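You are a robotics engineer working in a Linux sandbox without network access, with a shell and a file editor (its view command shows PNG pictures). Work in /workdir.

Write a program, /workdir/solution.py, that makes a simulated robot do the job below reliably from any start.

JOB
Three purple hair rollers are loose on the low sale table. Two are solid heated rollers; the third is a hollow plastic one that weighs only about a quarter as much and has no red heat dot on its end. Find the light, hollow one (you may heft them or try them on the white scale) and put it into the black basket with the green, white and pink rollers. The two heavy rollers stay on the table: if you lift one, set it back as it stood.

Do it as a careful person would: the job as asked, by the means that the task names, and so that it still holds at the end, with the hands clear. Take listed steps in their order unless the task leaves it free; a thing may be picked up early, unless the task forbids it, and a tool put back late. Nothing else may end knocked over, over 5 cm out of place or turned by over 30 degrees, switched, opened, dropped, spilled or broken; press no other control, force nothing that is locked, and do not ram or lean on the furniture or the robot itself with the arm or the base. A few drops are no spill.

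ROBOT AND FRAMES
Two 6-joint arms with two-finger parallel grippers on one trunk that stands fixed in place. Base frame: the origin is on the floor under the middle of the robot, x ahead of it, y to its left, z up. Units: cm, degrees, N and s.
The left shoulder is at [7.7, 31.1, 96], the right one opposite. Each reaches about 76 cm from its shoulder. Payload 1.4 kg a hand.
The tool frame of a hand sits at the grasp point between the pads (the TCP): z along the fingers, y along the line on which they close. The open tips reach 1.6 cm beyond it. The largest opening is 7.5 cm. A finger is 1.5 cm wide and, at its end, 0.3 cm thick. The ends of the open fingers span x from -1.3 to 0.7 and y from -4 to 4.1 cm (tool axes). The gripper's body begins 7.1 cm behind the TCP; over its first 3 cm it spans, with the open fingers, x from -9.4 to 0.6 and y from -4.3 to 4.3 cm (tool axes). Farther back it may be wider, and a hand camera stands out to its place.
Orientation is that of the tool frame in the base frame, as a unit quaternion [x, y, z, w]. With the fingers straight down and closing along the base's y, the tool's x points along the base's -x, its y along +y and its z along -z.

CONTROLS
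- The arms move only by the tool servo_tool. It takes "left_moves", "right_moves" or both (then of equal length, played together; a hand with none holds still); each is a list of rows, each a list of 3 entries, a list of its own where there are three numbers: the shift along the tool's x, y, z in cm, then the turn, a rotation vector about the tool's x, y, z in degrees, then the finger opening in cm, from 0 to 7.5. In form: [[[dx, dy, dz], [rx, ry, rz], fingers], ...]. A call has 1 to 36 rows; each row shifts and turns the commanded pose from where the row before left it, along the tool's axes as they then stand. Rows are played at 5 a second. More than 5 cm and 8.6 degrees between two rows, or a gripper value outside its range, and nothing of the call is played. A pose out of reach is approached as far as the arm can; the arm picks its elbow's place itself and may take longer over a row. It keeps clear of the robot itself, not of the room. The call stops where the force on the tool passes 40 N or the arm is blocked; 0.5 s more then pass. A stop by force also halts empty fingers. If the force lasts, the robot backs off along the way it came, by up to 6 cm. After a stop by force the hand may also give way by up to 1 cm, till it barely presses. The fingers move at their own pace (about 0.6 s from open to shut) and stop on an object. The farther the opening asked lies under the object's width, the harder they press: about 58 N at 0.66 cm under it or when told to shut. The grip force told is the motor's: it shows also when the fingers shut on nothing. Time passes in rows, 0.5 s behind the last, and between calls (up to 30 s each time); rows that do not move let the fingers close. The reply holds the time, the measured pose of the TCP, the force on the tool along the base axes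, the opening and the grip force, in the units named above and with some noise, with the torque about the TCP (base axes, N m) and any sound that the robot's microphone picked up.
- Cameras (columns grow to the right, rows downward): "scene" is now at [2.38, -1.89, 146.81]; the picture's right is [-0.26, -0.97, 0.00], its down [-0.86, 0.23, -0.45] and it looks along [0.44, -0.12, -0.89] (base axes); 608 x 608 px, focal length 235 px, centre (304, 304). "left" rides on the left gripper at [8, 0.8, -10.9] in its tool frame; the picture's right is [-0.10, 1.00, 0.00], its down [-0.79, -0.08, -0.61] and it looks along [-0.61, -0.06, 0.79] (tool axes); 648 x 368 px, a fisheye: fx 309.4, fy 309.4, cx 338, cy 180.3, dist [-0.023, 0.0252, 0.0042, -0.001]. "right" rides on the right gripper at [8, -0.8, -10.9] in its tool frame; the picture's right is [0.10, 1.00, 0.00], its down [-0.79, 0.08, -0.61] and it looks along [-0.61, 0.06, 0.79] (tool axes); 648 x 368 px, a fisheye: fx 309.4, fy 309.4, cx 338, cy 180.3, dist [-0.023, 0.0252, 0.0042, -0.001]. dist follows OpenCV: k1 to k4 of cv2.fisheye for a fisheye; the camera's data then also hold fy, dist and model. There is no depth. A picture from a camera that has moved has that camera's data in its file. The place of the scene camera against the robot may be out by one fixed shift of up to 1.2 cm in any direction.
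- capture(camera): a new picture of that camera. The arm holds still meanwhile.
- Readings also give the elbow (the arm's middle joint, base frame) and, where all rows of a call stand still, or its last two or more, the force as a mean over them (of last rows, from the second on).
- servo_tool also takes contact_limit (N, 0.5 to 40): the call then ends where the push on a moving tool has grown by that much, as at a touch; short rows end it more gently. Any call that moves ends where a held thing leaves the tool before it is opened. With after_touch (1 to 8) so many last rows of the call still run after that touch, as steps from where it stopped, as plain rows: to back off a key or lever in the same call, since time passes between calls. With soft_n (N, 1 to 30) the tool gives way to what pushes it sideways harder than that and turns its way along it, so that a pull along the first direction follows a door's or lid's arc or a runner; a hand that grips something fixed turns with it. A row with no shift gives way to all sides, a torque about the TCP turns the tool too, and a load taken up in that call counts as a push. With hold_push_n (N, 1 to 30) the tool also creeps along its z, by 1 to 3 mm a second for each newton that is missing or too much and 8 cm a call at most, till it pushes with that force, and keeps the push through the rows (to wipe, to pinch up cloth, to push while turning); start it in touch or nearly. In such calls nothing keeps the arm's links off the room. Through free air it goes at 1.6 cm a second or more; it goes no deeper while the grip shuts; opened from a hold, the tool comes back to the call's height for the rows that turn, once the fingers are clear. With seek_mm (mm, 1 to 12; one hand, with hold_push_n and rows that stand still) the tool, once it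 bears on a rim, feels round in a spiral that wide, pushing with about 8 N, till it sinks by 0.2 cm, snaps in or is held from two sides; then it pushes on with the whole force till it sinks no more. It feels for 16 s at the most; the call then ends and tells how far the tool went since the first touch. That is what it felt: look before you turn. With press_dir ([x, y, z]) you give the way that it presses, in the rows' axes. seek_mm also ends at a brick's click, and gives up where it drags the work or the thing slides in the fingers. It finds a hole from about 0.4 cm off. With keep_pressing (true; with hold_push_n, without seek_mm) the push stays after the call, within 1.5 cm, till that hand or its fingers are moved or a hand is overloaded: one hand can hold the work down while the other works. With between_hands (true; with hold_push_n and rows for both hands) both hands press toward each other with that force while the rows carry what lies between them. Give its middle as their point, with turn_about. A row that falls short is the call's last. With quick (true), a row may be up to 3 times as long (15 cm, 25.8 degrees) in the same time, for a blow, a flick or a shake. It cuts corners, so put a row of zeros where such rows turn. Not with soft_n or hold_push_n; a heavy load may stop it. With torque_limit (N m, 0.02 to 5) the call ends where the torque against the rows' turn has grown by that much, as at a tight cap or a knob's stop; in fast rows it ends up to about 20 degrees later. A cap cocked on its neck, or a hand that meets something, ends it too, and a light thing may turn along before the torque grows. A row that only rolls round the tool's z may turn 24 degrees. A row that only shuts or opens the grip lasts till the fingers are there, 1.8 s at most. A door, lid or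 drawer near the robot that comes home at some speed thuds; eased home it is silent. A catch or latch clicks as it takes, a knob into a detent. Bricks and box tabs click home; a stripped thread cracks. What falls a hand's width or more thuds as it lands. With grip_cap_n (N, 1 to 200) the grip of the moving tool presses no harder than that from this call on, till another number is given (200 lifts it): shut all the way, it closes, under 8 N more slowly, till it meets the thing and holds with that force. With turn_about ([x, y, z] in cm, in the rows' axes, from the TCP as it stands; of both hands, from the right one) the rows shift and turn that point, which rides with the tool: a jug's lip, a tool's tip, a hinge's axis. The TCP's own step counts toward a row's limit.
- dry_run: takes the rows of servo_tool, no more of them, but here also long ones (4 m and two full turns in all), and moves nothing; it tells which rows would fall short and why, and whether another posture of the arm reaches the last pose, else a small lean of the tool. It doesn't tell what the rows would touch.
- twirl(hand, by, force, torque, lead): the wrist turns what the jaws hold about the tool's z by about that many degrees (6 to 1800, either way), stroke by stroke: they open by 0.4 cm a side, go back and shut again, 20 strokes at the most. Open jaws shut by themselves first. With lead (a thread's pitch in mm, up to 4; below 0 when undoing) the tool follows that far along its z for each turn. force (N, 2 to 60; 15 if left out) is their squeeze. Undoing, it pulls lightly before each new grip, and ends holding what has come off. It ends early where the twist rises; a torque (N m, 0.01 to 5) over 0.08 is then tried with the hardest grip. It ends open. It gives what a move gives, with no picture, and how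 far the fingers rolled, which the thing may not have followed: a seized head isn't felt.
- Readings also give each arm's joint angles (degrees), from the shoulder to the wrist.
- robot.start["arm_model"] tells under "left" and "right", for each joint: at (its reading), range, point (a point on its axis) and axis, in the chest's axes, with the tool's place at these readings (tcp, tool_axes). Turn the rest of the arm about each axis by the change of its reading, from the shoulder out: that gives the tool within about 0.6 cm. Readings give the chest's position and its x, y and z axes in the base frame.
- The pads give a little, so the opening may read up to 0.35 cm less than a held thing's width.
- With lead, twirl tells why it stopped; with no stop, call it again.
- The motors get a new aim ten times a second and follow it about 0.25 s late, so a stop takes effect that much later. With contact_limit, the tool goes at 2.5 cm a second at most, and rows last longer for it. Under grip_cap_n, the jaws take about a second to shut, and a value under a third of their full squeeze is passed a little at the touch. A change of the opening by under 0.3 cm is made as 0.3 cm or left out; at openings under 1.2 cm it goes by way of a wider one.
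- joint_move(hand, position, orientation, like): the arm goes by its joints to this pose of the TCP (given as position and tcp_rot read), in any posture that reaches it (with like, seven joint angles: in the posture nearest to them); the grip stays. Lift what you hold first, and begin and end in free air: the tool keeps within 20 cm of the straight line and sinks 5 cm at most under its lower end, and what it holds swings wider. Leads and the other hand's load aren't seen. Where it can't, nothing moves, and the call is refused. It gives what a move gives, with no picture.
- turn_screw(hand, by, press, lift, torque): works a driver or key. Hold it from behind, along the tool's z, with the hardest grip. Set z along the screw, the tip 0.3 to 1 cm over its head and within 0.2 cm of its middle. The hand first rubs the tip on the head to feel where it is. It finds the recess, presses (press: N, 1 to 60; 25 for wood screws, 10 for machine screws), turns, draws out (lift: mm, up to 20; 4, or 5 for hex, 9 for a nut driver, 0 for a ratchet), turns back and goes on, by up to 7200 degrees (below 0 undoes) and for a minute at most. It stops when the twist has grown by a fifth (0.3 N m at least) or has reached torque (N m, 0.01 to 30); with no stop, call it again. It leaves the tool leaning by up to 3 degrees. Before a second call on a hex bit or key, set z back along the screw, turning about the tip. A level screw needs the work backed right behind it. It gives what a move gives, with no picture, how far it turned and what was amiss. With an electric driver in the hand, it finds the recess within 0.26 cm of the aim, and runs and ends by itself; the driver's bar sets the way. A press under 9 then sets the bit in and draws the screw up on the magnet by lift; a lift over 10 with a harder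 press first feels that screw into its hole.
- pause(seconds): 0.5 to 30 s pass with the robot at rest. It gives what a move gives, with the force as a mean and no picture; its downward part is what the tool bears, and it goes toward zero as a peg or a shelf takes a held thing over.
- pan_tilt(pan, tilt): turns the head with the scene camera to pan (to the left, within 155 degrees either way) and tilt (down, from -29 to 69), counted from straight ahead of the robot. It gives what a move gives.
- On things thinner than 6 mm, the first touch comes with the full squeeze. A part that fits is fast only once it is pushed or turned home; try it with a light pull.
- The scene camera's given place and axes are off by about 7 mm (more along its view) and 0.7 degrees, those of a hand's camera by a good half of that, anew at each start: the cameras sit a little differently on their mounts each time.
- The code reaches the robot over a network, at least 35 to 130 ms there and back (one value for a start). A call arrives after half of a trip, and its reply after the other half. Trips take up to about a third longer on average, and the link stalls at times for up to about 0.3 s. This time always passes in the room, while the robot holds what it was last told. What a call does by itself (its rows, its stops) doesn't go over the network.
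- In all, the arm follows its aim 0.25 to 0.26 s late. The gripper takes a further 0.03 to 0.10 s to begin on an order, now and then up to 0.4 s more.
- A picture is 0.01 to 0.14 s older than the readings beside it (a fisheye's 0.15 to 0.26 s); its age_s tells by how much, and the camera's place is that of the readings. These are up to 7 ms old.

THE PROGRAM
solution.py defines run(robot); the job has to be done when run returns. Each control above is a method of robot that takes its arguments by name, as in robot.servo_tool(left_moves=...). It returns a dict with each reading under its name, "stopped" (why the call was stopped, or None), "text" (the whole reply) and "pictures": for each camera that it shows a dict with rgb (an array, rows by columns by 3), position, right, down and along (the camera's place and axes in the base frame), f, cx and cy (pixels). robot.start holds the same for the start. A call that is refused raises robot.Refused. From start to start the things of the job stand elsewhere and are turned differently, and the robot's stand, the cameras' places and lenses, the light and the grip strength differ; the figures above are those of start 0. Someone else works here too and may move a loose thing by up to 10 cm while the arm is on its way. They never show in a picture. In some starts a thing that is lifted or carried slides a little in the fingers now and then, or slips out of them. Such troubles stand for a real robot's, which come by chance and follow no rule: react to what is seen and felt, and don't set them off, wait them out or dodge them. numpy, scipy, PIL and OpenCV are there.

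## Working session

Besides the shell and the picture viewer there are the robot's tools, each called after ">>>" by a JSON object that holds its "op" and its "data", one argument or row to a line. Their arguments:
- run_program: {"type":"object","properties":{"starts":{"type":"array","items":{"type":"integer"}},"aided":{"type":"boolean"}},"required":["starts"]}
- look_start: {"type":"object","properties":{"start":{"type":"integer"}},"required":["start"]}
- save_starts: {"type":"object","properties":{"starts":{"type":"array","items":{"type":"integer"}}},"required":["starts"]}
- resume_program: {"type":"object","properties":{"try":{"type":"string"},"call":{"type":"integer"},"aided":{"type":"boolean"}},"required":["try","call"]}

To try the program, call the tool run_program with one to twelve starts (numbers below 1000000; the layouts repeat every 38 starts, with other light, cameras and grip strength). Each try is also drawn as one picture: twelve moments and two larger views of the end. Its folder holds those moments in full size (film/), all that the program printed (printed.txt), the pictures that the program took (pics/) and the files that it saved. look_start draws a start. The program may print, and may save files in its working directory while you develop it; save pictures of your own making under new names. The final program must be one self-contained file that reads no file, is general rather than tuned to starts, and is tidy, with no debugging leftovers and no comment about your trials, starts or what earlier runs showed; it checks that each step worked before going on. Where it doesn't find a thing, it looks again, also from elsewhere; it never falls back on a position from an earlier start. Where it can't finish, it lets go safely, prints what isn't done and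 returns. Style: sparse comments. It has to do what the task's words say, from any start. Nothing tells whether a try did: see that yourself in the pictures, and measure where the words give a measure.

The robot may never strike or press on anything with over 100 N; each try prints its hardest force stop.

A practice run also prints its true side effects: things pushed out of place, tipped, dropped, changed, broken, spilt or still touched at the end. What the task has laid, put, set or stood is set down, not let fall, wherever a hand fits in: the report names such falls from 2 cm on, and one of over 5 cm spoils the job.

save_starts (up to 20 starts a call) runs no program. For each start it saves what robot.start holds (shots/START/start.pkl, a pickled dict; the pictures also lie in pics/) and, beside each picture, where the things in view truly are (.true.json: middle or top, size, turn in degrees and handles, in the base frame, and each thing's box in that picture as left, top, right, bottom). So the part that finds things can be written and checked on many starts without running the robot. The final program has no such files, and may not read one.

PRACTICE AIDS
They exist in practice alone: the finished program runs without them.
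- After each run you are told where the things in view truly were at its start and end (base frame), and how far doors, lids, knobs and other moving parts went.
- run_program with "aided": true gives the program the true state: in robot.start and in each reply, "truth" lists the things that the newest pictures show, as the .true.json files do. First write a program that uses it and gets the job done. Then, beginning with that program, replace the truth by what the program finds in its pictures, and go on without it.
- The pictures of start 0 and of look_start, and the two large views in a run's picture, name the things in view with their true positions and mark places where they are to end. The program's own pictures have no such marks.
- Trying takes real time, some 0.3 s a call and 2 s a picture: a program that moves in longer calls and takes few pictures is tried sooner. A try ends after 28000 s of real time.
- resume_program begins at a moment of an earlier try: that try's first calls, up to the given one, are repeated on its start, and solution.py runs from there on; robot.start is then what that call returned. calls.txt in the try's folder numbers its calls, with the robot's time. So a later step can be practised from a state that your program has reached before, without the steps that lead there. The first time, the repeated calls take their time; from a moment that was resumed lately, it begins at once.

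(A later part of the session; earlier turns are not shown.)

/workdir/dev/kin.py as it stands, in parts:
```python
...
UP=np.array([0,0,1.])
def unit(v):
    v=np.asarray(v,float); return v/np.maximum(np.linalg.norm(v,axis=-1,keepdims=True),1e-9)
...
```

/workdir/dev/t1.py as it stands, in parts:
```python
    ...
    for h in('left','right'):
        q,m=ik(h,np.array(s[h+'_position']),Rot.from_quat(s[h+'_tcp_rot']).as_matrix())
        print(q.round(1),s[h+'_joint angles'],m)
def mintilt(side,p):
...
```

>>> {"op": "run_program", "data": {
  "starts": [4],
  "aided": true
}}

```text
start 4: the program ran to its end; ended at 38 s after 45 calls; force stops 0; side effects: none; picture: runs/004_start4/film.png
truly, at the start (base frame, cm): hair roller middle [68.6, -1.3, 73.2], turned -66.0 degrees; roller basket middle [69.7, -20.3, 75.0], turned -12.0 degrees; heated roller middle [49.7, -6.4, 73.0], turned -73.0 degrees; heated roller middle [86.5, 4.2, 73.0], turned -117.0 degrees; hair clip box middle [27.7, 62.4, 86.7], turned -6.0 degrees; hair net box middle [38.5, 61.3, 88.5], turned -8.0 degrees; perm rod box middle [15.7, 63.5, 85.0], turned -3.0 degrees; hair net box middle [39.6, 61.2, 118.0], turned -5.0 degrees; hair bead box middle [2.4, 64.8, 88.5], turned -8.0 degrees; hair roller middle [61.1, -22.0, 73.5], turned -12.0 degrees; hair roller middle [62.6, -15.2, 73.5], turned -12.0 degrees; hair roller middle [66.3, -23.1, 73.5], turned -12.0 degrees; hair roller middle [67.8, -16.3, 73.5], turned -12.0 degrees
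truly, at the end (base frame, cm): hair roller middle [68.6, -1.3, 73.2], turned -66.0 degrees; roller basket middle [69.7, -20.3, 75.0], turned -12.0 degrees; heated roller middle [49.7, -6.4, 73.0], turned -73.0 degrees; heated roller middle [86.5, 4.2, 73.0], turned -117.0 degrees; hair roller middle [62.6, -15.2, 73.5], turned -12.0 degrees; hair roller middle [67.8, -16.3, 73.5], turned -12.0 degrees; hair roller middle [61.1, -22.0, 73.5], turned -12.0 degrees; hair roller middle [66.3, -23.1, 73.5], turned -12.0 degrees; hair roller middle [78.1, -18.6, 73.5], turned -12.0 degrees; hair roller middle [76.7, -25.4, 73.5], turned -12.0 degrees; dye scale middle [96.6, -13.7, 70.9], turned -6.0 degrees
left [ 27.  33. 100.] slack 15.0 err [ 0.26  0.19 -0.05] [ 0.3 -0.1 -0.1] None [3.9, 1.7, 2.7]
right [ 27. -33. 100.] slack 15.0 err [ 0.21 -0.1   0.07] [-0.1  0.1 -0.2] None [3.1, -0.6, 0.4]
right [ 50. -22.  95.] slack 2.7 err [-0.29  0.16  0.17] [ 0.4 -0.3  0.2] None [-12.3, -2.7, -5.1]
right [ 52. -22.  90.] slack 3.1 err [0.06 0.39 0.5 ] [ 0.1 -0.6  0. ] None [-7.7, -1.5, -0.7]
right [ 52. -22.  90.] slack 3.1 err [ 0.   -0.06 -0.04] [-0.2 -0.  -0.2] None [-1.6, 0.5, 1.6]
right [ 58. -22.  88.] slack 6.6 err [-0.19 -0.12 -1.35] [-0.5  1.8  0.2] None [12.0, 2.4, -0.1]
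right [ 58. -22.  88.] slack 6.6 err [ 0.01 -0.07 -0.14] [-0.   0.1  0.2] None [4.2, 0.6, -0.3]
right [ 58. -22.  88.] slack 6.6 err [ 0.01 -0.08  0.02] [-0.1 -0.3  0.1] None [6.9, 2.1, -0.4]
right [ 62. -22.  88.] slack 4.9 err [-0.04  0.11  1.33] [ 0.4 -1.2 -0.2] None [0.3, 1.6, 0.9]
right [ 62. -22.  88.] slack 6.9 err [ 0.01  0.07 -1.2 ] [-0.1  1.4 -0.4] None [5.2, 1.4, 0.8]
right [ 58. -22.  88.] slack 9.2 err [ 0.24 -0.26 -0.05] [ 0.3 -0.3  0.8] None [9.2, 1.4, -0.9]
right [ 27. -33. 100.] slack 15.0 err [-0.22  0.26  0.16] [-0.5 -0.9 -0.5] None [1.9, 2.0, 2.1]
left [45. 10. 95.] slack 3.5 err [-0.55 -0.15  0.32] [-0.5  0.4  0.1] None [-8.6, 4.9, -4.2]
left [53.  6. 86.] slack 4.9 err [ 0.44 -0.23  0.71] [-0.2 -0.6  0. ] None [1.0, -0.8, 1.8]
left [58.  4. 84.] slack 4.5 err [-0.25 -0.21 -0.27] [-0.   0.2 -0.1] None [-2.6, 0.1, 2.1]
left [58.  4. 84.] slack 4.5 err [-0.05  0.16 -0.32] [0.1 0.2 0.1] None [-5.4, 2.5, -0.3]
left [61.  3. 82.] slack 9.3 err [-0.19  0.13 -1.21] [ 0.6  1.4 -0. ] None [5.5, -3.3, -1.7]
left [64.  1. 79.] slack 5.9 err [0.37 0.15 1.7 ] [-0.9 -1.8 -0.1] None [-11.3, 4.8, 2.3]
left [64.  1. 79.] slack 5.9 err [0.19 0.14 0.  ] [ 0.2 -0.1  0.1] None [-6.7, 4.1, 1.7]
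left [64.  1. 79.] slack 5.9 err [ 0.1  -0.06 -0.01] [ 0.1 -0.2 -0.1] None [-0.4, 1.2, 1.3]
[64.05, 0.91, 78.93]
[63.97, 0.96, 78.79]
[63.78, 1.06, 78.51]
[63.62, 1.15, 78.26]
[63.62, 1.16, 78.23]
[63.44, 1.25, 77.97]
```

```bash
cd /workdir/dev; cat > t3.py <<'E'
import pickle,cv2,numpy as np
log=pickle.load(open('../runs/004_start4/log.pkl','rb'))
ims=[log[i][1]['rgb'] for i in (1,3,6,8,10,11,13,14,17)]
cv2.imwrite('../pics/g.png',np.vstack([np.hstack(ims[i:i+3]) for i in (0,3,6)])[...,::-1])
E
python3 t3.py
```

```text
(no output)
```

View /workdir/pics/g.png

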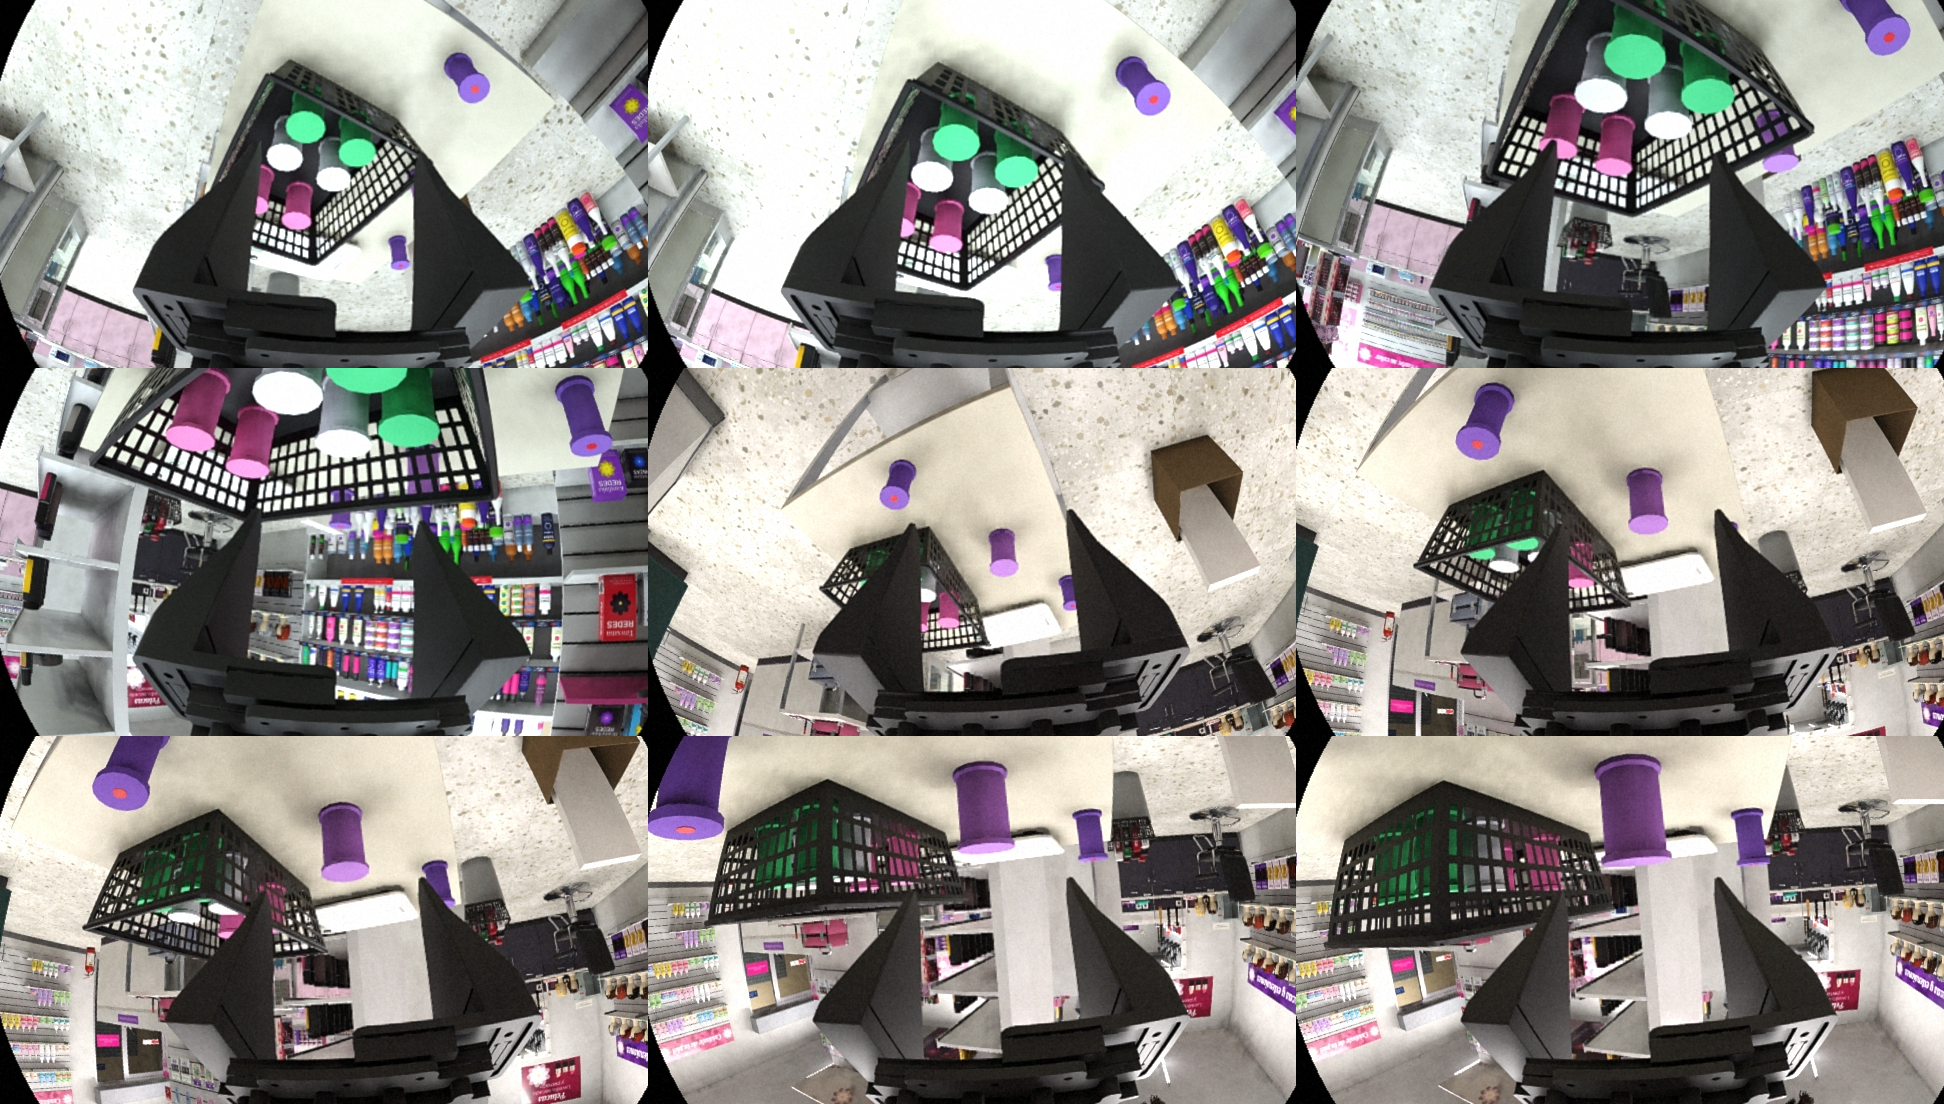

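```bash
cd /workdir/dev; cat > data.py <<'E'
import pickle,json,numpy as np
def truth(i):
    th={}
    for c in ['scene','left','right']:
        for t in json.load(open(f'/workdir/shots/{i}/pics/000_{c}.true.json'))['things']: th[(t['name'],tuple(t['centre']))]=t
    r=[t for t in th.values() if t['name']=='hair roller' and t['centre'][2]<73.3][0]
    b=[t for t in th.values() if t['name']=='roller basket'][0]
    h=[t['centre'] for t in th.values() if t['name']=='heated roller']
    a=np.radians(b['yaw']); u=np.array([np.cos(a),np.sin(a)]); v=np.array([-u[1],u[0]])
    st=[np.array(b['centre'][:2])+s*u+t*v for s in(-7.95,-2.65,7.95) for t in(-3.5,3.5)]
    return dict(light=np.array(r['centre']),heavy=np.array(h),basket=np.array([*b['centre'][:2],a]),stock=np.array(st),all=list(th.values()))
def start(i): return pickle.load(open(f'/workdir/shots/{i}/start.pkl','rb'))
E
cat > t4.py <<'E'
from data import *
import cv2
def proj(p,P):
    d=np.asarray(P,float)-p['position']
    x,y,z=d@p['right'],d@p['down'],d@p['along']
    return np.stack([p['cx']+p['f']*x/z,p['cy']+p['f']*y/z],-1)
for i in range(38):
    s=start(i);T=truth(i);p=s['pictures']['scene']
    rgb=p['rgb'].astype(np.float32)/255
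    mx=rgb.max(2);mn=rgb.min(2)
    sel=(mx>0.35)&(mx<0.98)&(mx-mn<0.25*mx)
    g=np.median(rgb[sel]/rgb[sel].mean(1,keepdims=True),0)
    hsv=cv2.cvtColor(np.clip(rgb/g,0,1).astype(np.float32),cv2.COLOR_RGB2HSV)
    out=f'{i:2d} g{g.round(2)} '
    for nm,P in [('L',T['light']),('H',T['heavy'][0]),('H',T['heavy'][1]),('G',[*T['stock'][0],76.7]),('P',[*T['stock'][4],76.7])]:
        u=proj(p,P).round().astype(int); w=hsv[u[1]-6:u[1]+7,u[0]-6:u[0]+7].reshape(-1,3)
        w=w[(w[:,1]>0.25)&(w[:,2]>0.2)]
        if len(w)<15: out+=nm+' ---------------- '; continue
        out+='%s %3.0f-%3.0f s%.2f v%.2f '%(nm,*np.percentile(w[:,0],[10,90]),np.median(w[:,1]),np.median(w[:,2]))
    print(out)
for i in range(38):
    b=[t['centre'] for t in truth(i)['all'] if 'box' in t['name']]
    if b: print(i,min(b,key=lambda c:c[1]),end='; ')
E
python3 t4.py
```

```text
 0 g[1.04 1.02 0.94] L 276-280 s0.44 v0.60 H 261-264 s0.52 v0.51 H 262-274 s0.52 v0.54 G 144-151 s0.54 v0.91 P 299-343 s0.36 v0.41 
 1 g[1.03 1.01 0.96] L 274-282 s0.48 v0.48 H ---------------- H 260-267 s0.56 v0.46 G 141-151 s0.62 v0.78 P ---------------- 
 2 g[1.05 1.   0.95] L 273-283 s0.41 v0.51 H ---------------- H 261-266 s0.44 v0.42 G 142-151 s0.55 v0.43 P 318-330 s0.40 v0.89 
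 3 g[1.03 1.01 0.97] L 273-282 s0.47 v0.54 H 260-264 s0.60 v0.41 H 260-267 s0.58 v0.46 G 146-151 s0.60 v0.85 P 313-328 s0.40 v0.97 
 4 g[1.04 1.01 0.95] L 272-281 s0.46 v0.53 H 261-269 s0.58 v0.40 H 261-270 s0.55 v0.47 G 148-154 s0.54 v0.86 P 311-327 s0.38 v0.90 
 5 g[1.04 1.01 0.95] L 272-277 s0.39 v0.93 H 261-276 s0.49 v0.73 H 261-276 s0.46 v0.73 G 135-150 s0.57 v0.83 P 312-318 s0.39 v0.94 
 6 g[0.98 1.02 1.  ] L 274-279 s0.39 v0.84 H 260-273 s0.49 v0.69 H 260-271 s0.47 v0.66 G 144-155 s0.47 v0.70 P 311-323 s0.37 v1.00 
 7 g[1.01 1.02 0.98] L 276-282 s0.47 v0.63 H ---------------- H 261-263 s0.55 v0.61 G 145-154 s0.57 v0.96 P 297-330 s0.31 v1.00 
 8 g[0.96 1.02 1.01] L 274-279 s0.45 v0.56 H 258-262 s0.49 v0.47 H 258-263 s0.56 v0.46 G ---------------- P 309-323 s0.33 v0.97 
 9 g[1.04 1.01 0.95] L 273-282 s0.47 v0.51 H 261-265 s0.55 v0.45 H 260-270 s0.50 v0.50 G 143-151 s0.57 v0.83 P 314-329 s0.39 v0.91 
10 g[1.   1.02 0.98] L 270-276 s0.51 v0.48 H 259-267 s0.58 v0.43 H 260-266 s0.58 v0.47 G 144-151 s0.61 v0.84 P ---------------- 
11 g[1.02 1.02 0.96] L 273-280 s0.48 v0.48 H 259-266 s0.58 v0.28 H 261-264 s0.59 v0.42 G 139-151 s0.41 v0.40 P 316-330 s0.48 v0.51 
12 g[0.99 1.01 0.99] L 271-276 s0.39 v0.83 H ---------------- H 260-275 s0.49 v0.57 G 141-151 s0.65 v0.70 P ---------------- 
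13 g[1.02 1.01 0.97] L 272-274 s0.39 v0.97 H ---------------- H 260-264 s0.52 v0.48 G 142-150 s0.60 v0.89 P 310-316 s0.38 v0.98 
14 g[1.02 1.02 0.96] L 272-280 s0.47 v0.49 H 261-287 s0.51 v0.34 H 261-273 s0.57 v0.46 G 143-151 s0.60 v0.78 P 315-327 s0.41 v0.90 
15 g[1.02 1.01 0.97] L 272-281 s0.40 v0.79 H ---------------- H 262-272 s0.50 v0.42 G 143-151 s0.59 v0.85 P 315-327 s0.37 v0.93 
16 g[1.   1.01 0.99] L 271-279 s0.40 v0.40 H 251-261 s0.35 v0.43 H 260-268 s0.52 v0.39 G ---------------- P 321-326 s0.43 v0.76 
17 g[1.   1.01 0.98] L 273-278 s0.46 v0.50 H 260-276 s0.49 v0.53 H 260-270 s0.57 v0.45 G ---------------- P 317-327 s0.39 v0.69 
18 g[1.   1.01 1.  ] L 273-277 s0.46 v0.51 H 261-277 s0.50 v0.63 H 261-271 s0.51 v0.46 G 150-151 s0.62 v0.81 P ---------------- 
19 g[1.   1.01 0.99] L 273-277 s0.48 v0.56 H 260-275 s0.49 v0.48 H 260-270 s0.51 v0.47 G ---------------- P 313-328 s0.37 v0.97 
20 g[1.03 1.   0.97] L 272-277 s0.41 v0.54 H 260-276 s0.51 v0.43 H 260-272 s0.56 v0.48 G 148-152 s0.52 v0.50 P 315-327 s0.39 v0.95 
21 g[1.03 1.01 0.96] L 273-279 s0.39 v0.79 H 262-278 s0.45 v0.43 H 262-273 s0.45 v0.56 G ---------------- P ---------------- 
22 g[1.04 1.   0.97] L 261-275 s0.40 v0.90 H 260-278 s0.49 v0.76 H 260-278 s0.47 v0.77 G 143-152 s0.62 v0.76 P ---------------- 
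23 g[1.01 1.01 0.97] L 272-281 s0.40 v0.62 H 261-277 s0.50 v0.62 H 262-274 s0.52 v0.53 G ---------------- P ---------------- 
24 g[1.04 1.01 0.95] L 273-282 s0.48 v0.52 H 260-275 s0.57 v0.39 H 261-270 s0.56 v0.50 G 146-152 s0.61 v0.84 P ---------------- 
25 g[0.98 1.01 1.01] L 273-278 s0.49 v0.54 H 259-264 s0.59 v0.36 H 260-263 s0.57 v0.51 G 145-153 s0.56 v0.62 P 312-326 s0.39 v1.00 
26 g[1.02 1.02 0.97] L 277-284 s0.45 v0.57 H 261-267 s0.57 v0.54 H 261-268 s0.57 v0.56 G 143-152 s0.56 v0.81 P 301-331 s0.33 v0.96 
27 g[1.   1.02 0.98] L 273-279 s0.48 v0.45 H 259-263 s0.58 v0.34 H 260-272 s0.54 v0.41 G ---------------- P ---------------- 
28 g[0.95 1.03 1.02] L 274-279 s0.38 v0.71 H 257-279 s0.49 v0.79 H ---------------- G 149-153 s0.53 v0.82 P ---------------- 
29 g[1.04 1.01 0.95] L 272-281 s0.46 v0.53 H 260-269 s0.53 v0.46 H 261-274 s0.40 v0.86 G 141-152 s0.62 v0.83 P 312-328 s0.39 v0.95 
30 g[1.04 1.02 0.94] L 276-282 s0.48 v0.52 H 261-267 s0.58 v0.39 H 261-266 s0.56 v0.50 G ---------------- P 308-332 s0.36 v0.44 
31 g[1.03 1.02 0.95] L 271-276 s0.50 v0.52 H 261-277 s0.56 v0.47 H 262-268 s0.53 v0.52 G ---------------- P ---------------- 
32 g[1.07 1.01 0.92] L 272-281 s0.40 v0.55 H 260-274 s0.47 v0.49 H 263-269 s0.48 v0.50 G 141-151 s0.55 v0.80 P 311-329 s0.38 v0.88 
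33 g[1.03 1.02 0.96] L 272-277 s0.40 v0.95 H 260-282 s0.50 v0.77 H 261-277 s0.48 v0.58 G 143-152 s0.60 v0.90 P ---------------- 
34 g[1.   1.02 0.99] L 275-279 s0.38 v0.95 H 260-281 s0.48 v0.85 H 259-274 s0.50 v0.59 G 147-157 s0.45 v0.36 P 314-332 s0.32 v0.57 
35 g[1.03 1.01 0.96] L 272-280 s0.46 v0.55 H 260-267 s0.52 v0.53 H 260-267 s0.52 v0.48 G 143-151 s0.59 v0.84 P 312-326 s0.38 v0.97 
36 g[1.02 1.01 0.98] L 273-279 s0.48 v0.46 H 260-263 s0.58 v0.38 H 261-263 s0.58 v0.40 G 143-151 s0.62 v0.75 P ---------------- 
37 g[1.02 1.02 0.97] L 277-282 s0.43 v0.58 H 261-269 s0.49 v0.54 H 262-266 s0.45 v0.60 G 142-152 s0.57 v0.84 P 313-333 s0.46 v0.57 
0 [36.4, 66.1, 118.0]; 3 [41.0, 63.1, 118.0]; 4 [39.6, 61.2, 118.0]; 8 [41.6, 61.7, 88.5]; 10 [37.8, 64.3, 88.5]; 17 [40.6, 61.4, 118.0]; 19 [-14.8, 65.7, 88.5]; 22 [-1.4, 62.4, 85.0]; 27 [39.5, 64.1, 118.0]; 31 [35.4, 65.0, 88.5]; 32 [36.2, 66.4, 118.0]; 34 [-0.1, 64.4, 85.0]; 35 [33.8, 67.9, 88.5]; 36 [35.3, 63.9, 88.5]; 37 [63.8, 22.5, 86.7]; 
```

```bash
cd /workdir/dev; cat > t5.py <<'E'
from kin import *
from data import *
import cv2,sys
from scipy.ndimage import map_coordinates,gaussian_filter1d
def rotvec(v): return Rot.from_rotvec(v,degrees=True).as_matrix()
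class View:
    def __init__(s,pic,pivot):
        s.pic=pic; s.pivot=np.array(pivot); s.o=np.array(pic['position']); 
        A=np.array([pic['right'],pic['down'],pic['along']]); s.A=Rot.from_matrix(A).as_matrix()
        rgb=pic['rgb'].astype(np.float32)/255
        mx=rgb.max(2);mn=rgb.min(2)
        sel=(mx>0.35)&(mx<0.98)&(mx-mn<0.25*mx)
        g=np.median(rgb[sel]/rgb[sel].mean(1,keepdims=True),0)
        rgb=cv2.GaussianBlur(rgb/g,(0,0),0.6).astype(np.float32)
        h,sa,v=cv2.split(cv2.cvtColor(rgb,cv2.COLOR_RGB2HSV))
        s.m=dict(purple=(h>245)&(h<298)&(sa>.22)&(v>.1),green=(h>125)&(h<170)&(sa>.25)&(v>.45),pink=(h>298)&(h<345)&(sa>.18)&(v>.55),white=(sa<.12)&(v>.7))
        s.chroma=(rgb[...,0]+rgb[...,2])/2-rgb[...,1]; s.lum=rgb.mean(2)
    def eye(s,e):
        Q=rotvec(e[3:]); return s.pivot+e[:3]+Q@(s.o-s.pivot), s.A@Q.T
    def proj(s,P,e):
        o,A=s.eye(e); c=(P-o)@A.T; p=s.pic
        r=np.hypot(c[...,0],c[...,1])+1e-9
        if 'dist' in p:
            t=np.arctan2(r,c[...,2]); k=p['dist']; t2=np.minimum(t,1.4)**2
            sc=t*(1+t2*(k[0]+t2*(k[1]+t2*(k[2]+t2*k[3]))))/r
        else: sc=1/np.maximum(c[...,2],1e-3)
        return c[...,:2]*sc[...,None]*[p['f'],p.get('fy',p['f'])]+[p['cx'],p['cy']]-0.5
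def outline(c,a,o,rf,rb,hl,top=False):
    d=o-c; h=d@a; u=unit(d-h*a); w=np.cross(a,u); dist=d@u
    ph=np.radians(np.arange(-172.5,180,15)); ring=np.cos(ph)[:,None]*u+np.sin(ph)[:,None]*w; tan=np.cross(a,ring)
    if top: return c+hl*a+rf*ring,tan,np.tile(c+hl*a,(len(ph),1))
    P,T=[],[]
    for e in(1,-1):
        k=(np.cos(ph)<rf/dist-.2) if e*h>hl else (np.cos(ph)>rf/dist+.2)
        P.append(c+e*hl*a+rf*ring[k]);T.append(tan[k])
    if dist>rf:
        cs=rb/dist
        for sg in(1,-1):
            X=c+rb*(cs*u+sg*np.sqrt(1-cs*cs)*w)+np.linspace(-1,1,9)[:,None]*(hl-.8)*a
            ok=np.ones(9,bool)
            for e in(1,-1):
                t=(e*(hl-.2)-h)/((X-o)@a); Y=o+t[:,None]*(X-o)-c-e*(hl-.2)*a
                ok&=np.linalg.norm(Y,axis=1)>rf
            P.append(X[ok]);T.append(np.tile(a,(ok.sum(),1)))
    P=np.vstack(P); return P,np.vstack(T),np.tile(c,(len(P),1))
def edges(v,e,P,T,C,cls,L):
    u=v.proj(P,e); t=unit(v.proj(P+.05*T,e)-u); n=t[:,::-1]*[1,-1]; n*=np.sign((n*(u-v.proj(C,e))).sum(1))[:,None]
    ss=np.arange(-L-3,L+3.01,.5); S=u[:,None]+ss[None,:,None]*n[:,None]
    H,W=v.lum.shape
    smp=lambda im:map_coordinates(im.astype(np.float32),[S[...,1],S[...,0]],order=1,mode='nearest')
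    pr=smp(v.chroma if cls=='purple' else v.lum); m=smp(v.m[cls]); lum=smp(v.lum)
    g=-gaussian_filter1d(pr,1.5,axis=1,order=1)*2
    k=np.arange(6,len(ss)-6)
    G=g[:,k]*(m[:,k-5]>.5)*((m[:,k+5]<.5) if cls=='purple' else 1)
    j=k[G.argmax(1)]; i=np.arange(len(u))
    den=g[i,j-1]-2*g[i,j]+g[i,j+1]
    off=ss[j]+.5*np.clip(.5*(g[i,j-1]-g[i,j+1])/np.minimum(den,-1e-9),-1,1)
    q=u+off[:,None]*n
    ok=(G.max(1)>(.015 if cls=='purple' else .03))&(q[:,0]>3)&(q[:,1]>3)&(q[:,0]<W-4)&(q[:,1]<H-4)
    if cls=='purple': ok&=lum[i,j+6]>.25
    return P[ok],n[ok],q[ok]
def fit(v,T,e):
    things=[(T['light'],'purple',2.1,1.9,3.2,False)]+[(h,'purple',1.9,1.5,3.,False) for h in T['heavy']]+[(np.array([*p,73.5]),c,2.1,1.9,3.2,True) for p,c in zip(T['stock'],['green']*2+['white']*2+['pink']*2)]
    # coarse
    best=None
    pts=[(c+[0,0,hl if top else 0]+np.array([[0,0,0],[1,0,0],[-1,0,0],[0,1,0],[0,-1,0]])*1.3,cls) for c,cls,rf,rb,hl,top in things if cls!='white']
    if 'dist' in v.pic:
      for a in np.arange(-8,8.1,1):
        for b in np.arange(-8,8.1,1):
            e2=e.copy(); e2[3:]+=a*v.A[0]+b*v.A[1]; sc=-(a*a+b*b)*.01
            for P,cls in pts:
                u=v.proj(P,e2); sc+=map_coordinates(v.m[cls].astype(np.uint8),[u[:,1],u[:,0]],order=0).sum()
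            if best is None or sc>best[0]: best=(sc,e2)
      e=best[1]
    W0=np.diag(1/np.array([1,1,1,4,4,4.])**2)
    for L in((14,10,7,5,3,3) if 'dist' in v.pic else (5,4,3,2,2)):
        o,_=v.eye(e)
        E=[edges(v,e,*outline(c,UP,o,rf,rb,hl,top),cls,L) for c,cls,rf,rb,hl,top in things]
        P,n,q=[np.vstack([x[k] for x in E]) for k in range(3)]
        for it in range(3):
            f=lambda e:((v.proj(P,e)-q)*n).sum(1)
            r=f(e); J=np.stack([(f(e+.01*d)-r)/.01 for d in np.eye(6)],1)
            w=1/(1+(r/(L/3.5))**2)
            H=J.T@(J*w[:,None])+W0
            e=e-np.linalg.solve(H,J.T@(w*r)+W0@e)
    im=cv2.resize(v.pic['rgb'],None,fx=2,fy=2,interpolation=cv2.INTER_CUBIC)
    for c,cls,rf,rb,hl,top in things:
        for u in v.proj(outline(c,UP,o,rf,rb,hl,top)[0],e): cv2.circle(im,tuple((u*2+.5).round().astype(int)),1,(255,255,0),-1)
    b=T['basket']; Q=rotvec([0,0,np.degrees(b[2])])
    for hx,hy,z in((13.65,10.15,80),(11.5,8,70)):
        cs=np.array([[hx,hy,z],[-hx,hy,z],[-hx,-hy,z],[hx,-hy,z],[hx,hy,z]])@Q.T+[b[0],b[1],0]
        for k in range(4):
            for u in v.proj(np.linspace(cs[k],cs[k+1],20),e): cv2.circle(im,tuple((u*2+.5).round().astype(int)),1,(255,0,0),-1)
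    return e,np.median(abs(r)),len(r),np.sqrt(np.diag(np.linalg.inv(H))),im
if __name__=='__main__':
    log=pickle.load(open('../runs/004_start4/log.pkl','rb')); T=truth(4); ims=[]
    np.set_printoptions(suppress=True,linewidth=150)
    for c,pic,st,_ in log:
        v=View(pic,pic['position'] if c=='scene' else st[c+'_position'])
        e,r,n,sd,im=fit(v,T,np.zeros(6)); ims.append(im)
        print(c,e.round(2),'res %.2f'%r,n,sd.round(2),None if c=='scene' else st[c+'_joint angles'])
    cv2.imwrite('../pics/g.png',np.vstack([np.hstack([ims[6][:500,100:1100],ims[8][:500,100:1100]]),np.hstack([ims[12][:500,:1000],ims[16][:500,:1000]])])[...,::-1])
E
python3 t5.py
```

```text
scene [-0.72  0.38  0.97  0.17  0.13  0.06] res 0.27 238 [0.38 0.54 0.55 0.32 0.33 0.19] None
right [ 0.38 -0.57 -0.28 -0.15  2.9   4.8 ] res 0.68 197 [0.06 0.08 0.07 0.17 0.13 0.09] [10.5, 41.6, 0.0, 53.3, 74.7, 89.8, 0.4]
right [ 0.34 -0.26 -0.17 -0.01  2.88  4.96] res 0.78 183 [0.05 0.06 0.05 0.17 0.12 0.1 ] [10.3, 47.6, 0.0, 53.6, 68.2, 90.0, 0.3]
right [ 0.36 -0.33 -0.17 -0.23  3.06  4.95] res 0.84 184 [0.05 0.06 0.05 0.16 0.12 0.1 ] [9.9, 48.1, 0.0, 54.0, 68.0, 90.1, 0.0]
right [ 0.31 -0.29 -0.63 -1.93  3.12  4.7 ] res 0.75 174 [0.04 0.04 0.04 0.13 0.1  0.13] [8.6, 43.8, 0.0, 71.7, 36.3, 89.4, -1.6]
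right [ 0.4  -0.25 -0.67 -2.1   2.78  4.87] res 0.67 173 [0.04 0.04 0.04 0.13 0.11 0.12] [8.5, 42.0, 0.0, 72.6, 35.5, 89.1, -1.5]
right [ 0.44 -0.31 -0.68 -2.11  2.78  4.81] res 0.62 172 [0.04 0.04 0.04 0.13 0.11 0.12] [8.6, 41.7, 0.0, 72.9, 35.3, 89.3, -1.3]
right [ 0.51 -0.17 -0.8  -2.55  2.51  4.61] res 0.74 186 [0.04 0.04 0.05 0.1  0.11 0.08] [8.0, 45.6, 0.0, 65.5, 32.7, 88.7, -1.4]
right [ 0.64 -0.02 -0.8  -1.92  0.86  4.31] res 0.63 201 [0.03 0.03 0.02 0.1  0.08 0.07] [3.0, 45.9, 0.0, 73.1, 23.7, 65.1, -27.8]
right [ 0.47 -0.74 -1.08 -2.53  3.69  4.58] res 0.74 195 [0.04 0.03 0.05 0.09 0.12 0.09] [12.5, 37.2, 0.0, 83.9, 23.1, 109.6, 25.5]
left [-0.59  0.22  0.2  -0.17 -1.04 -0.15] res 0.26 137 [0.09 0.14 0.16 0.2  0.22 0.16] [27.4, 39.0, 0.0, 57.4, 73.7, 89.9, 2.5]
left [-0.69 -0.2   0.17  0.17 -1.04 -0.05] res 0.34 159 [0.06 0.07 0.07 0.13 0.17 0.15] [27.2, 48.6, 0.0, 62.5, 43.2, 91.0, 2.0]
left [-0.84 -0.18 -0.    0.15 -0.6   0.18] res 0.42 161 [0.03 0.05 0.04 0.09 0.11 0.12] [27.0, 53.8, 0.0, 62.8, 28.6, 91.0, 1.7]
left [-0.7  -0.21 -0.01 -0.01 -0.92  0.19] res 0.50 163 [0.03 0.04 0.04 0.09 0.1  0.12] [26.6, 53.9, 0.0, 62.7, 28.6, 91.0, 1.3]
left [-0.79 -0.23 -0.03  0.24 -0.79  0.23] res 0.38 162 [0.02 0.04 0.02 0.07 0.06 0.12] [26.3, 52.6, 0.0, 83.3, -9.5, 90.9, 0.9]
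left [-0.5  -0.16  0.23  0.04 -1.01  0.55] res 0.32 123 [0.06 0.04 0.03 0.08 0.11 0.11] [26.5, 60.4, 0.0, 70.7, -8.1, 91.1, 0.8]
left [-0.53  0.11  0.01 -0.14 -0.88  0.42] res 0.30 111 [0.05 0.04 0.03 0.12 0.13 0.12] [26.7, 62.7, 0.0, 68.8, -6.5, 91.6, 0.9]
left [-0.53  0.08 -0.   -0.09 -0.87  0.53] res 0.29 115 [0.05 0.04 0.03 0.12 0.13 0.12] [26.9, 62.8, 0.0, 68.7, -6.6, 91.6, 0.9]
scene [-0.84  0.3   0.76  0.33 -0.03 -0.06] res 0.28 186 [0.4  0.63 0.67 0.38 0.37 0.23] None
```

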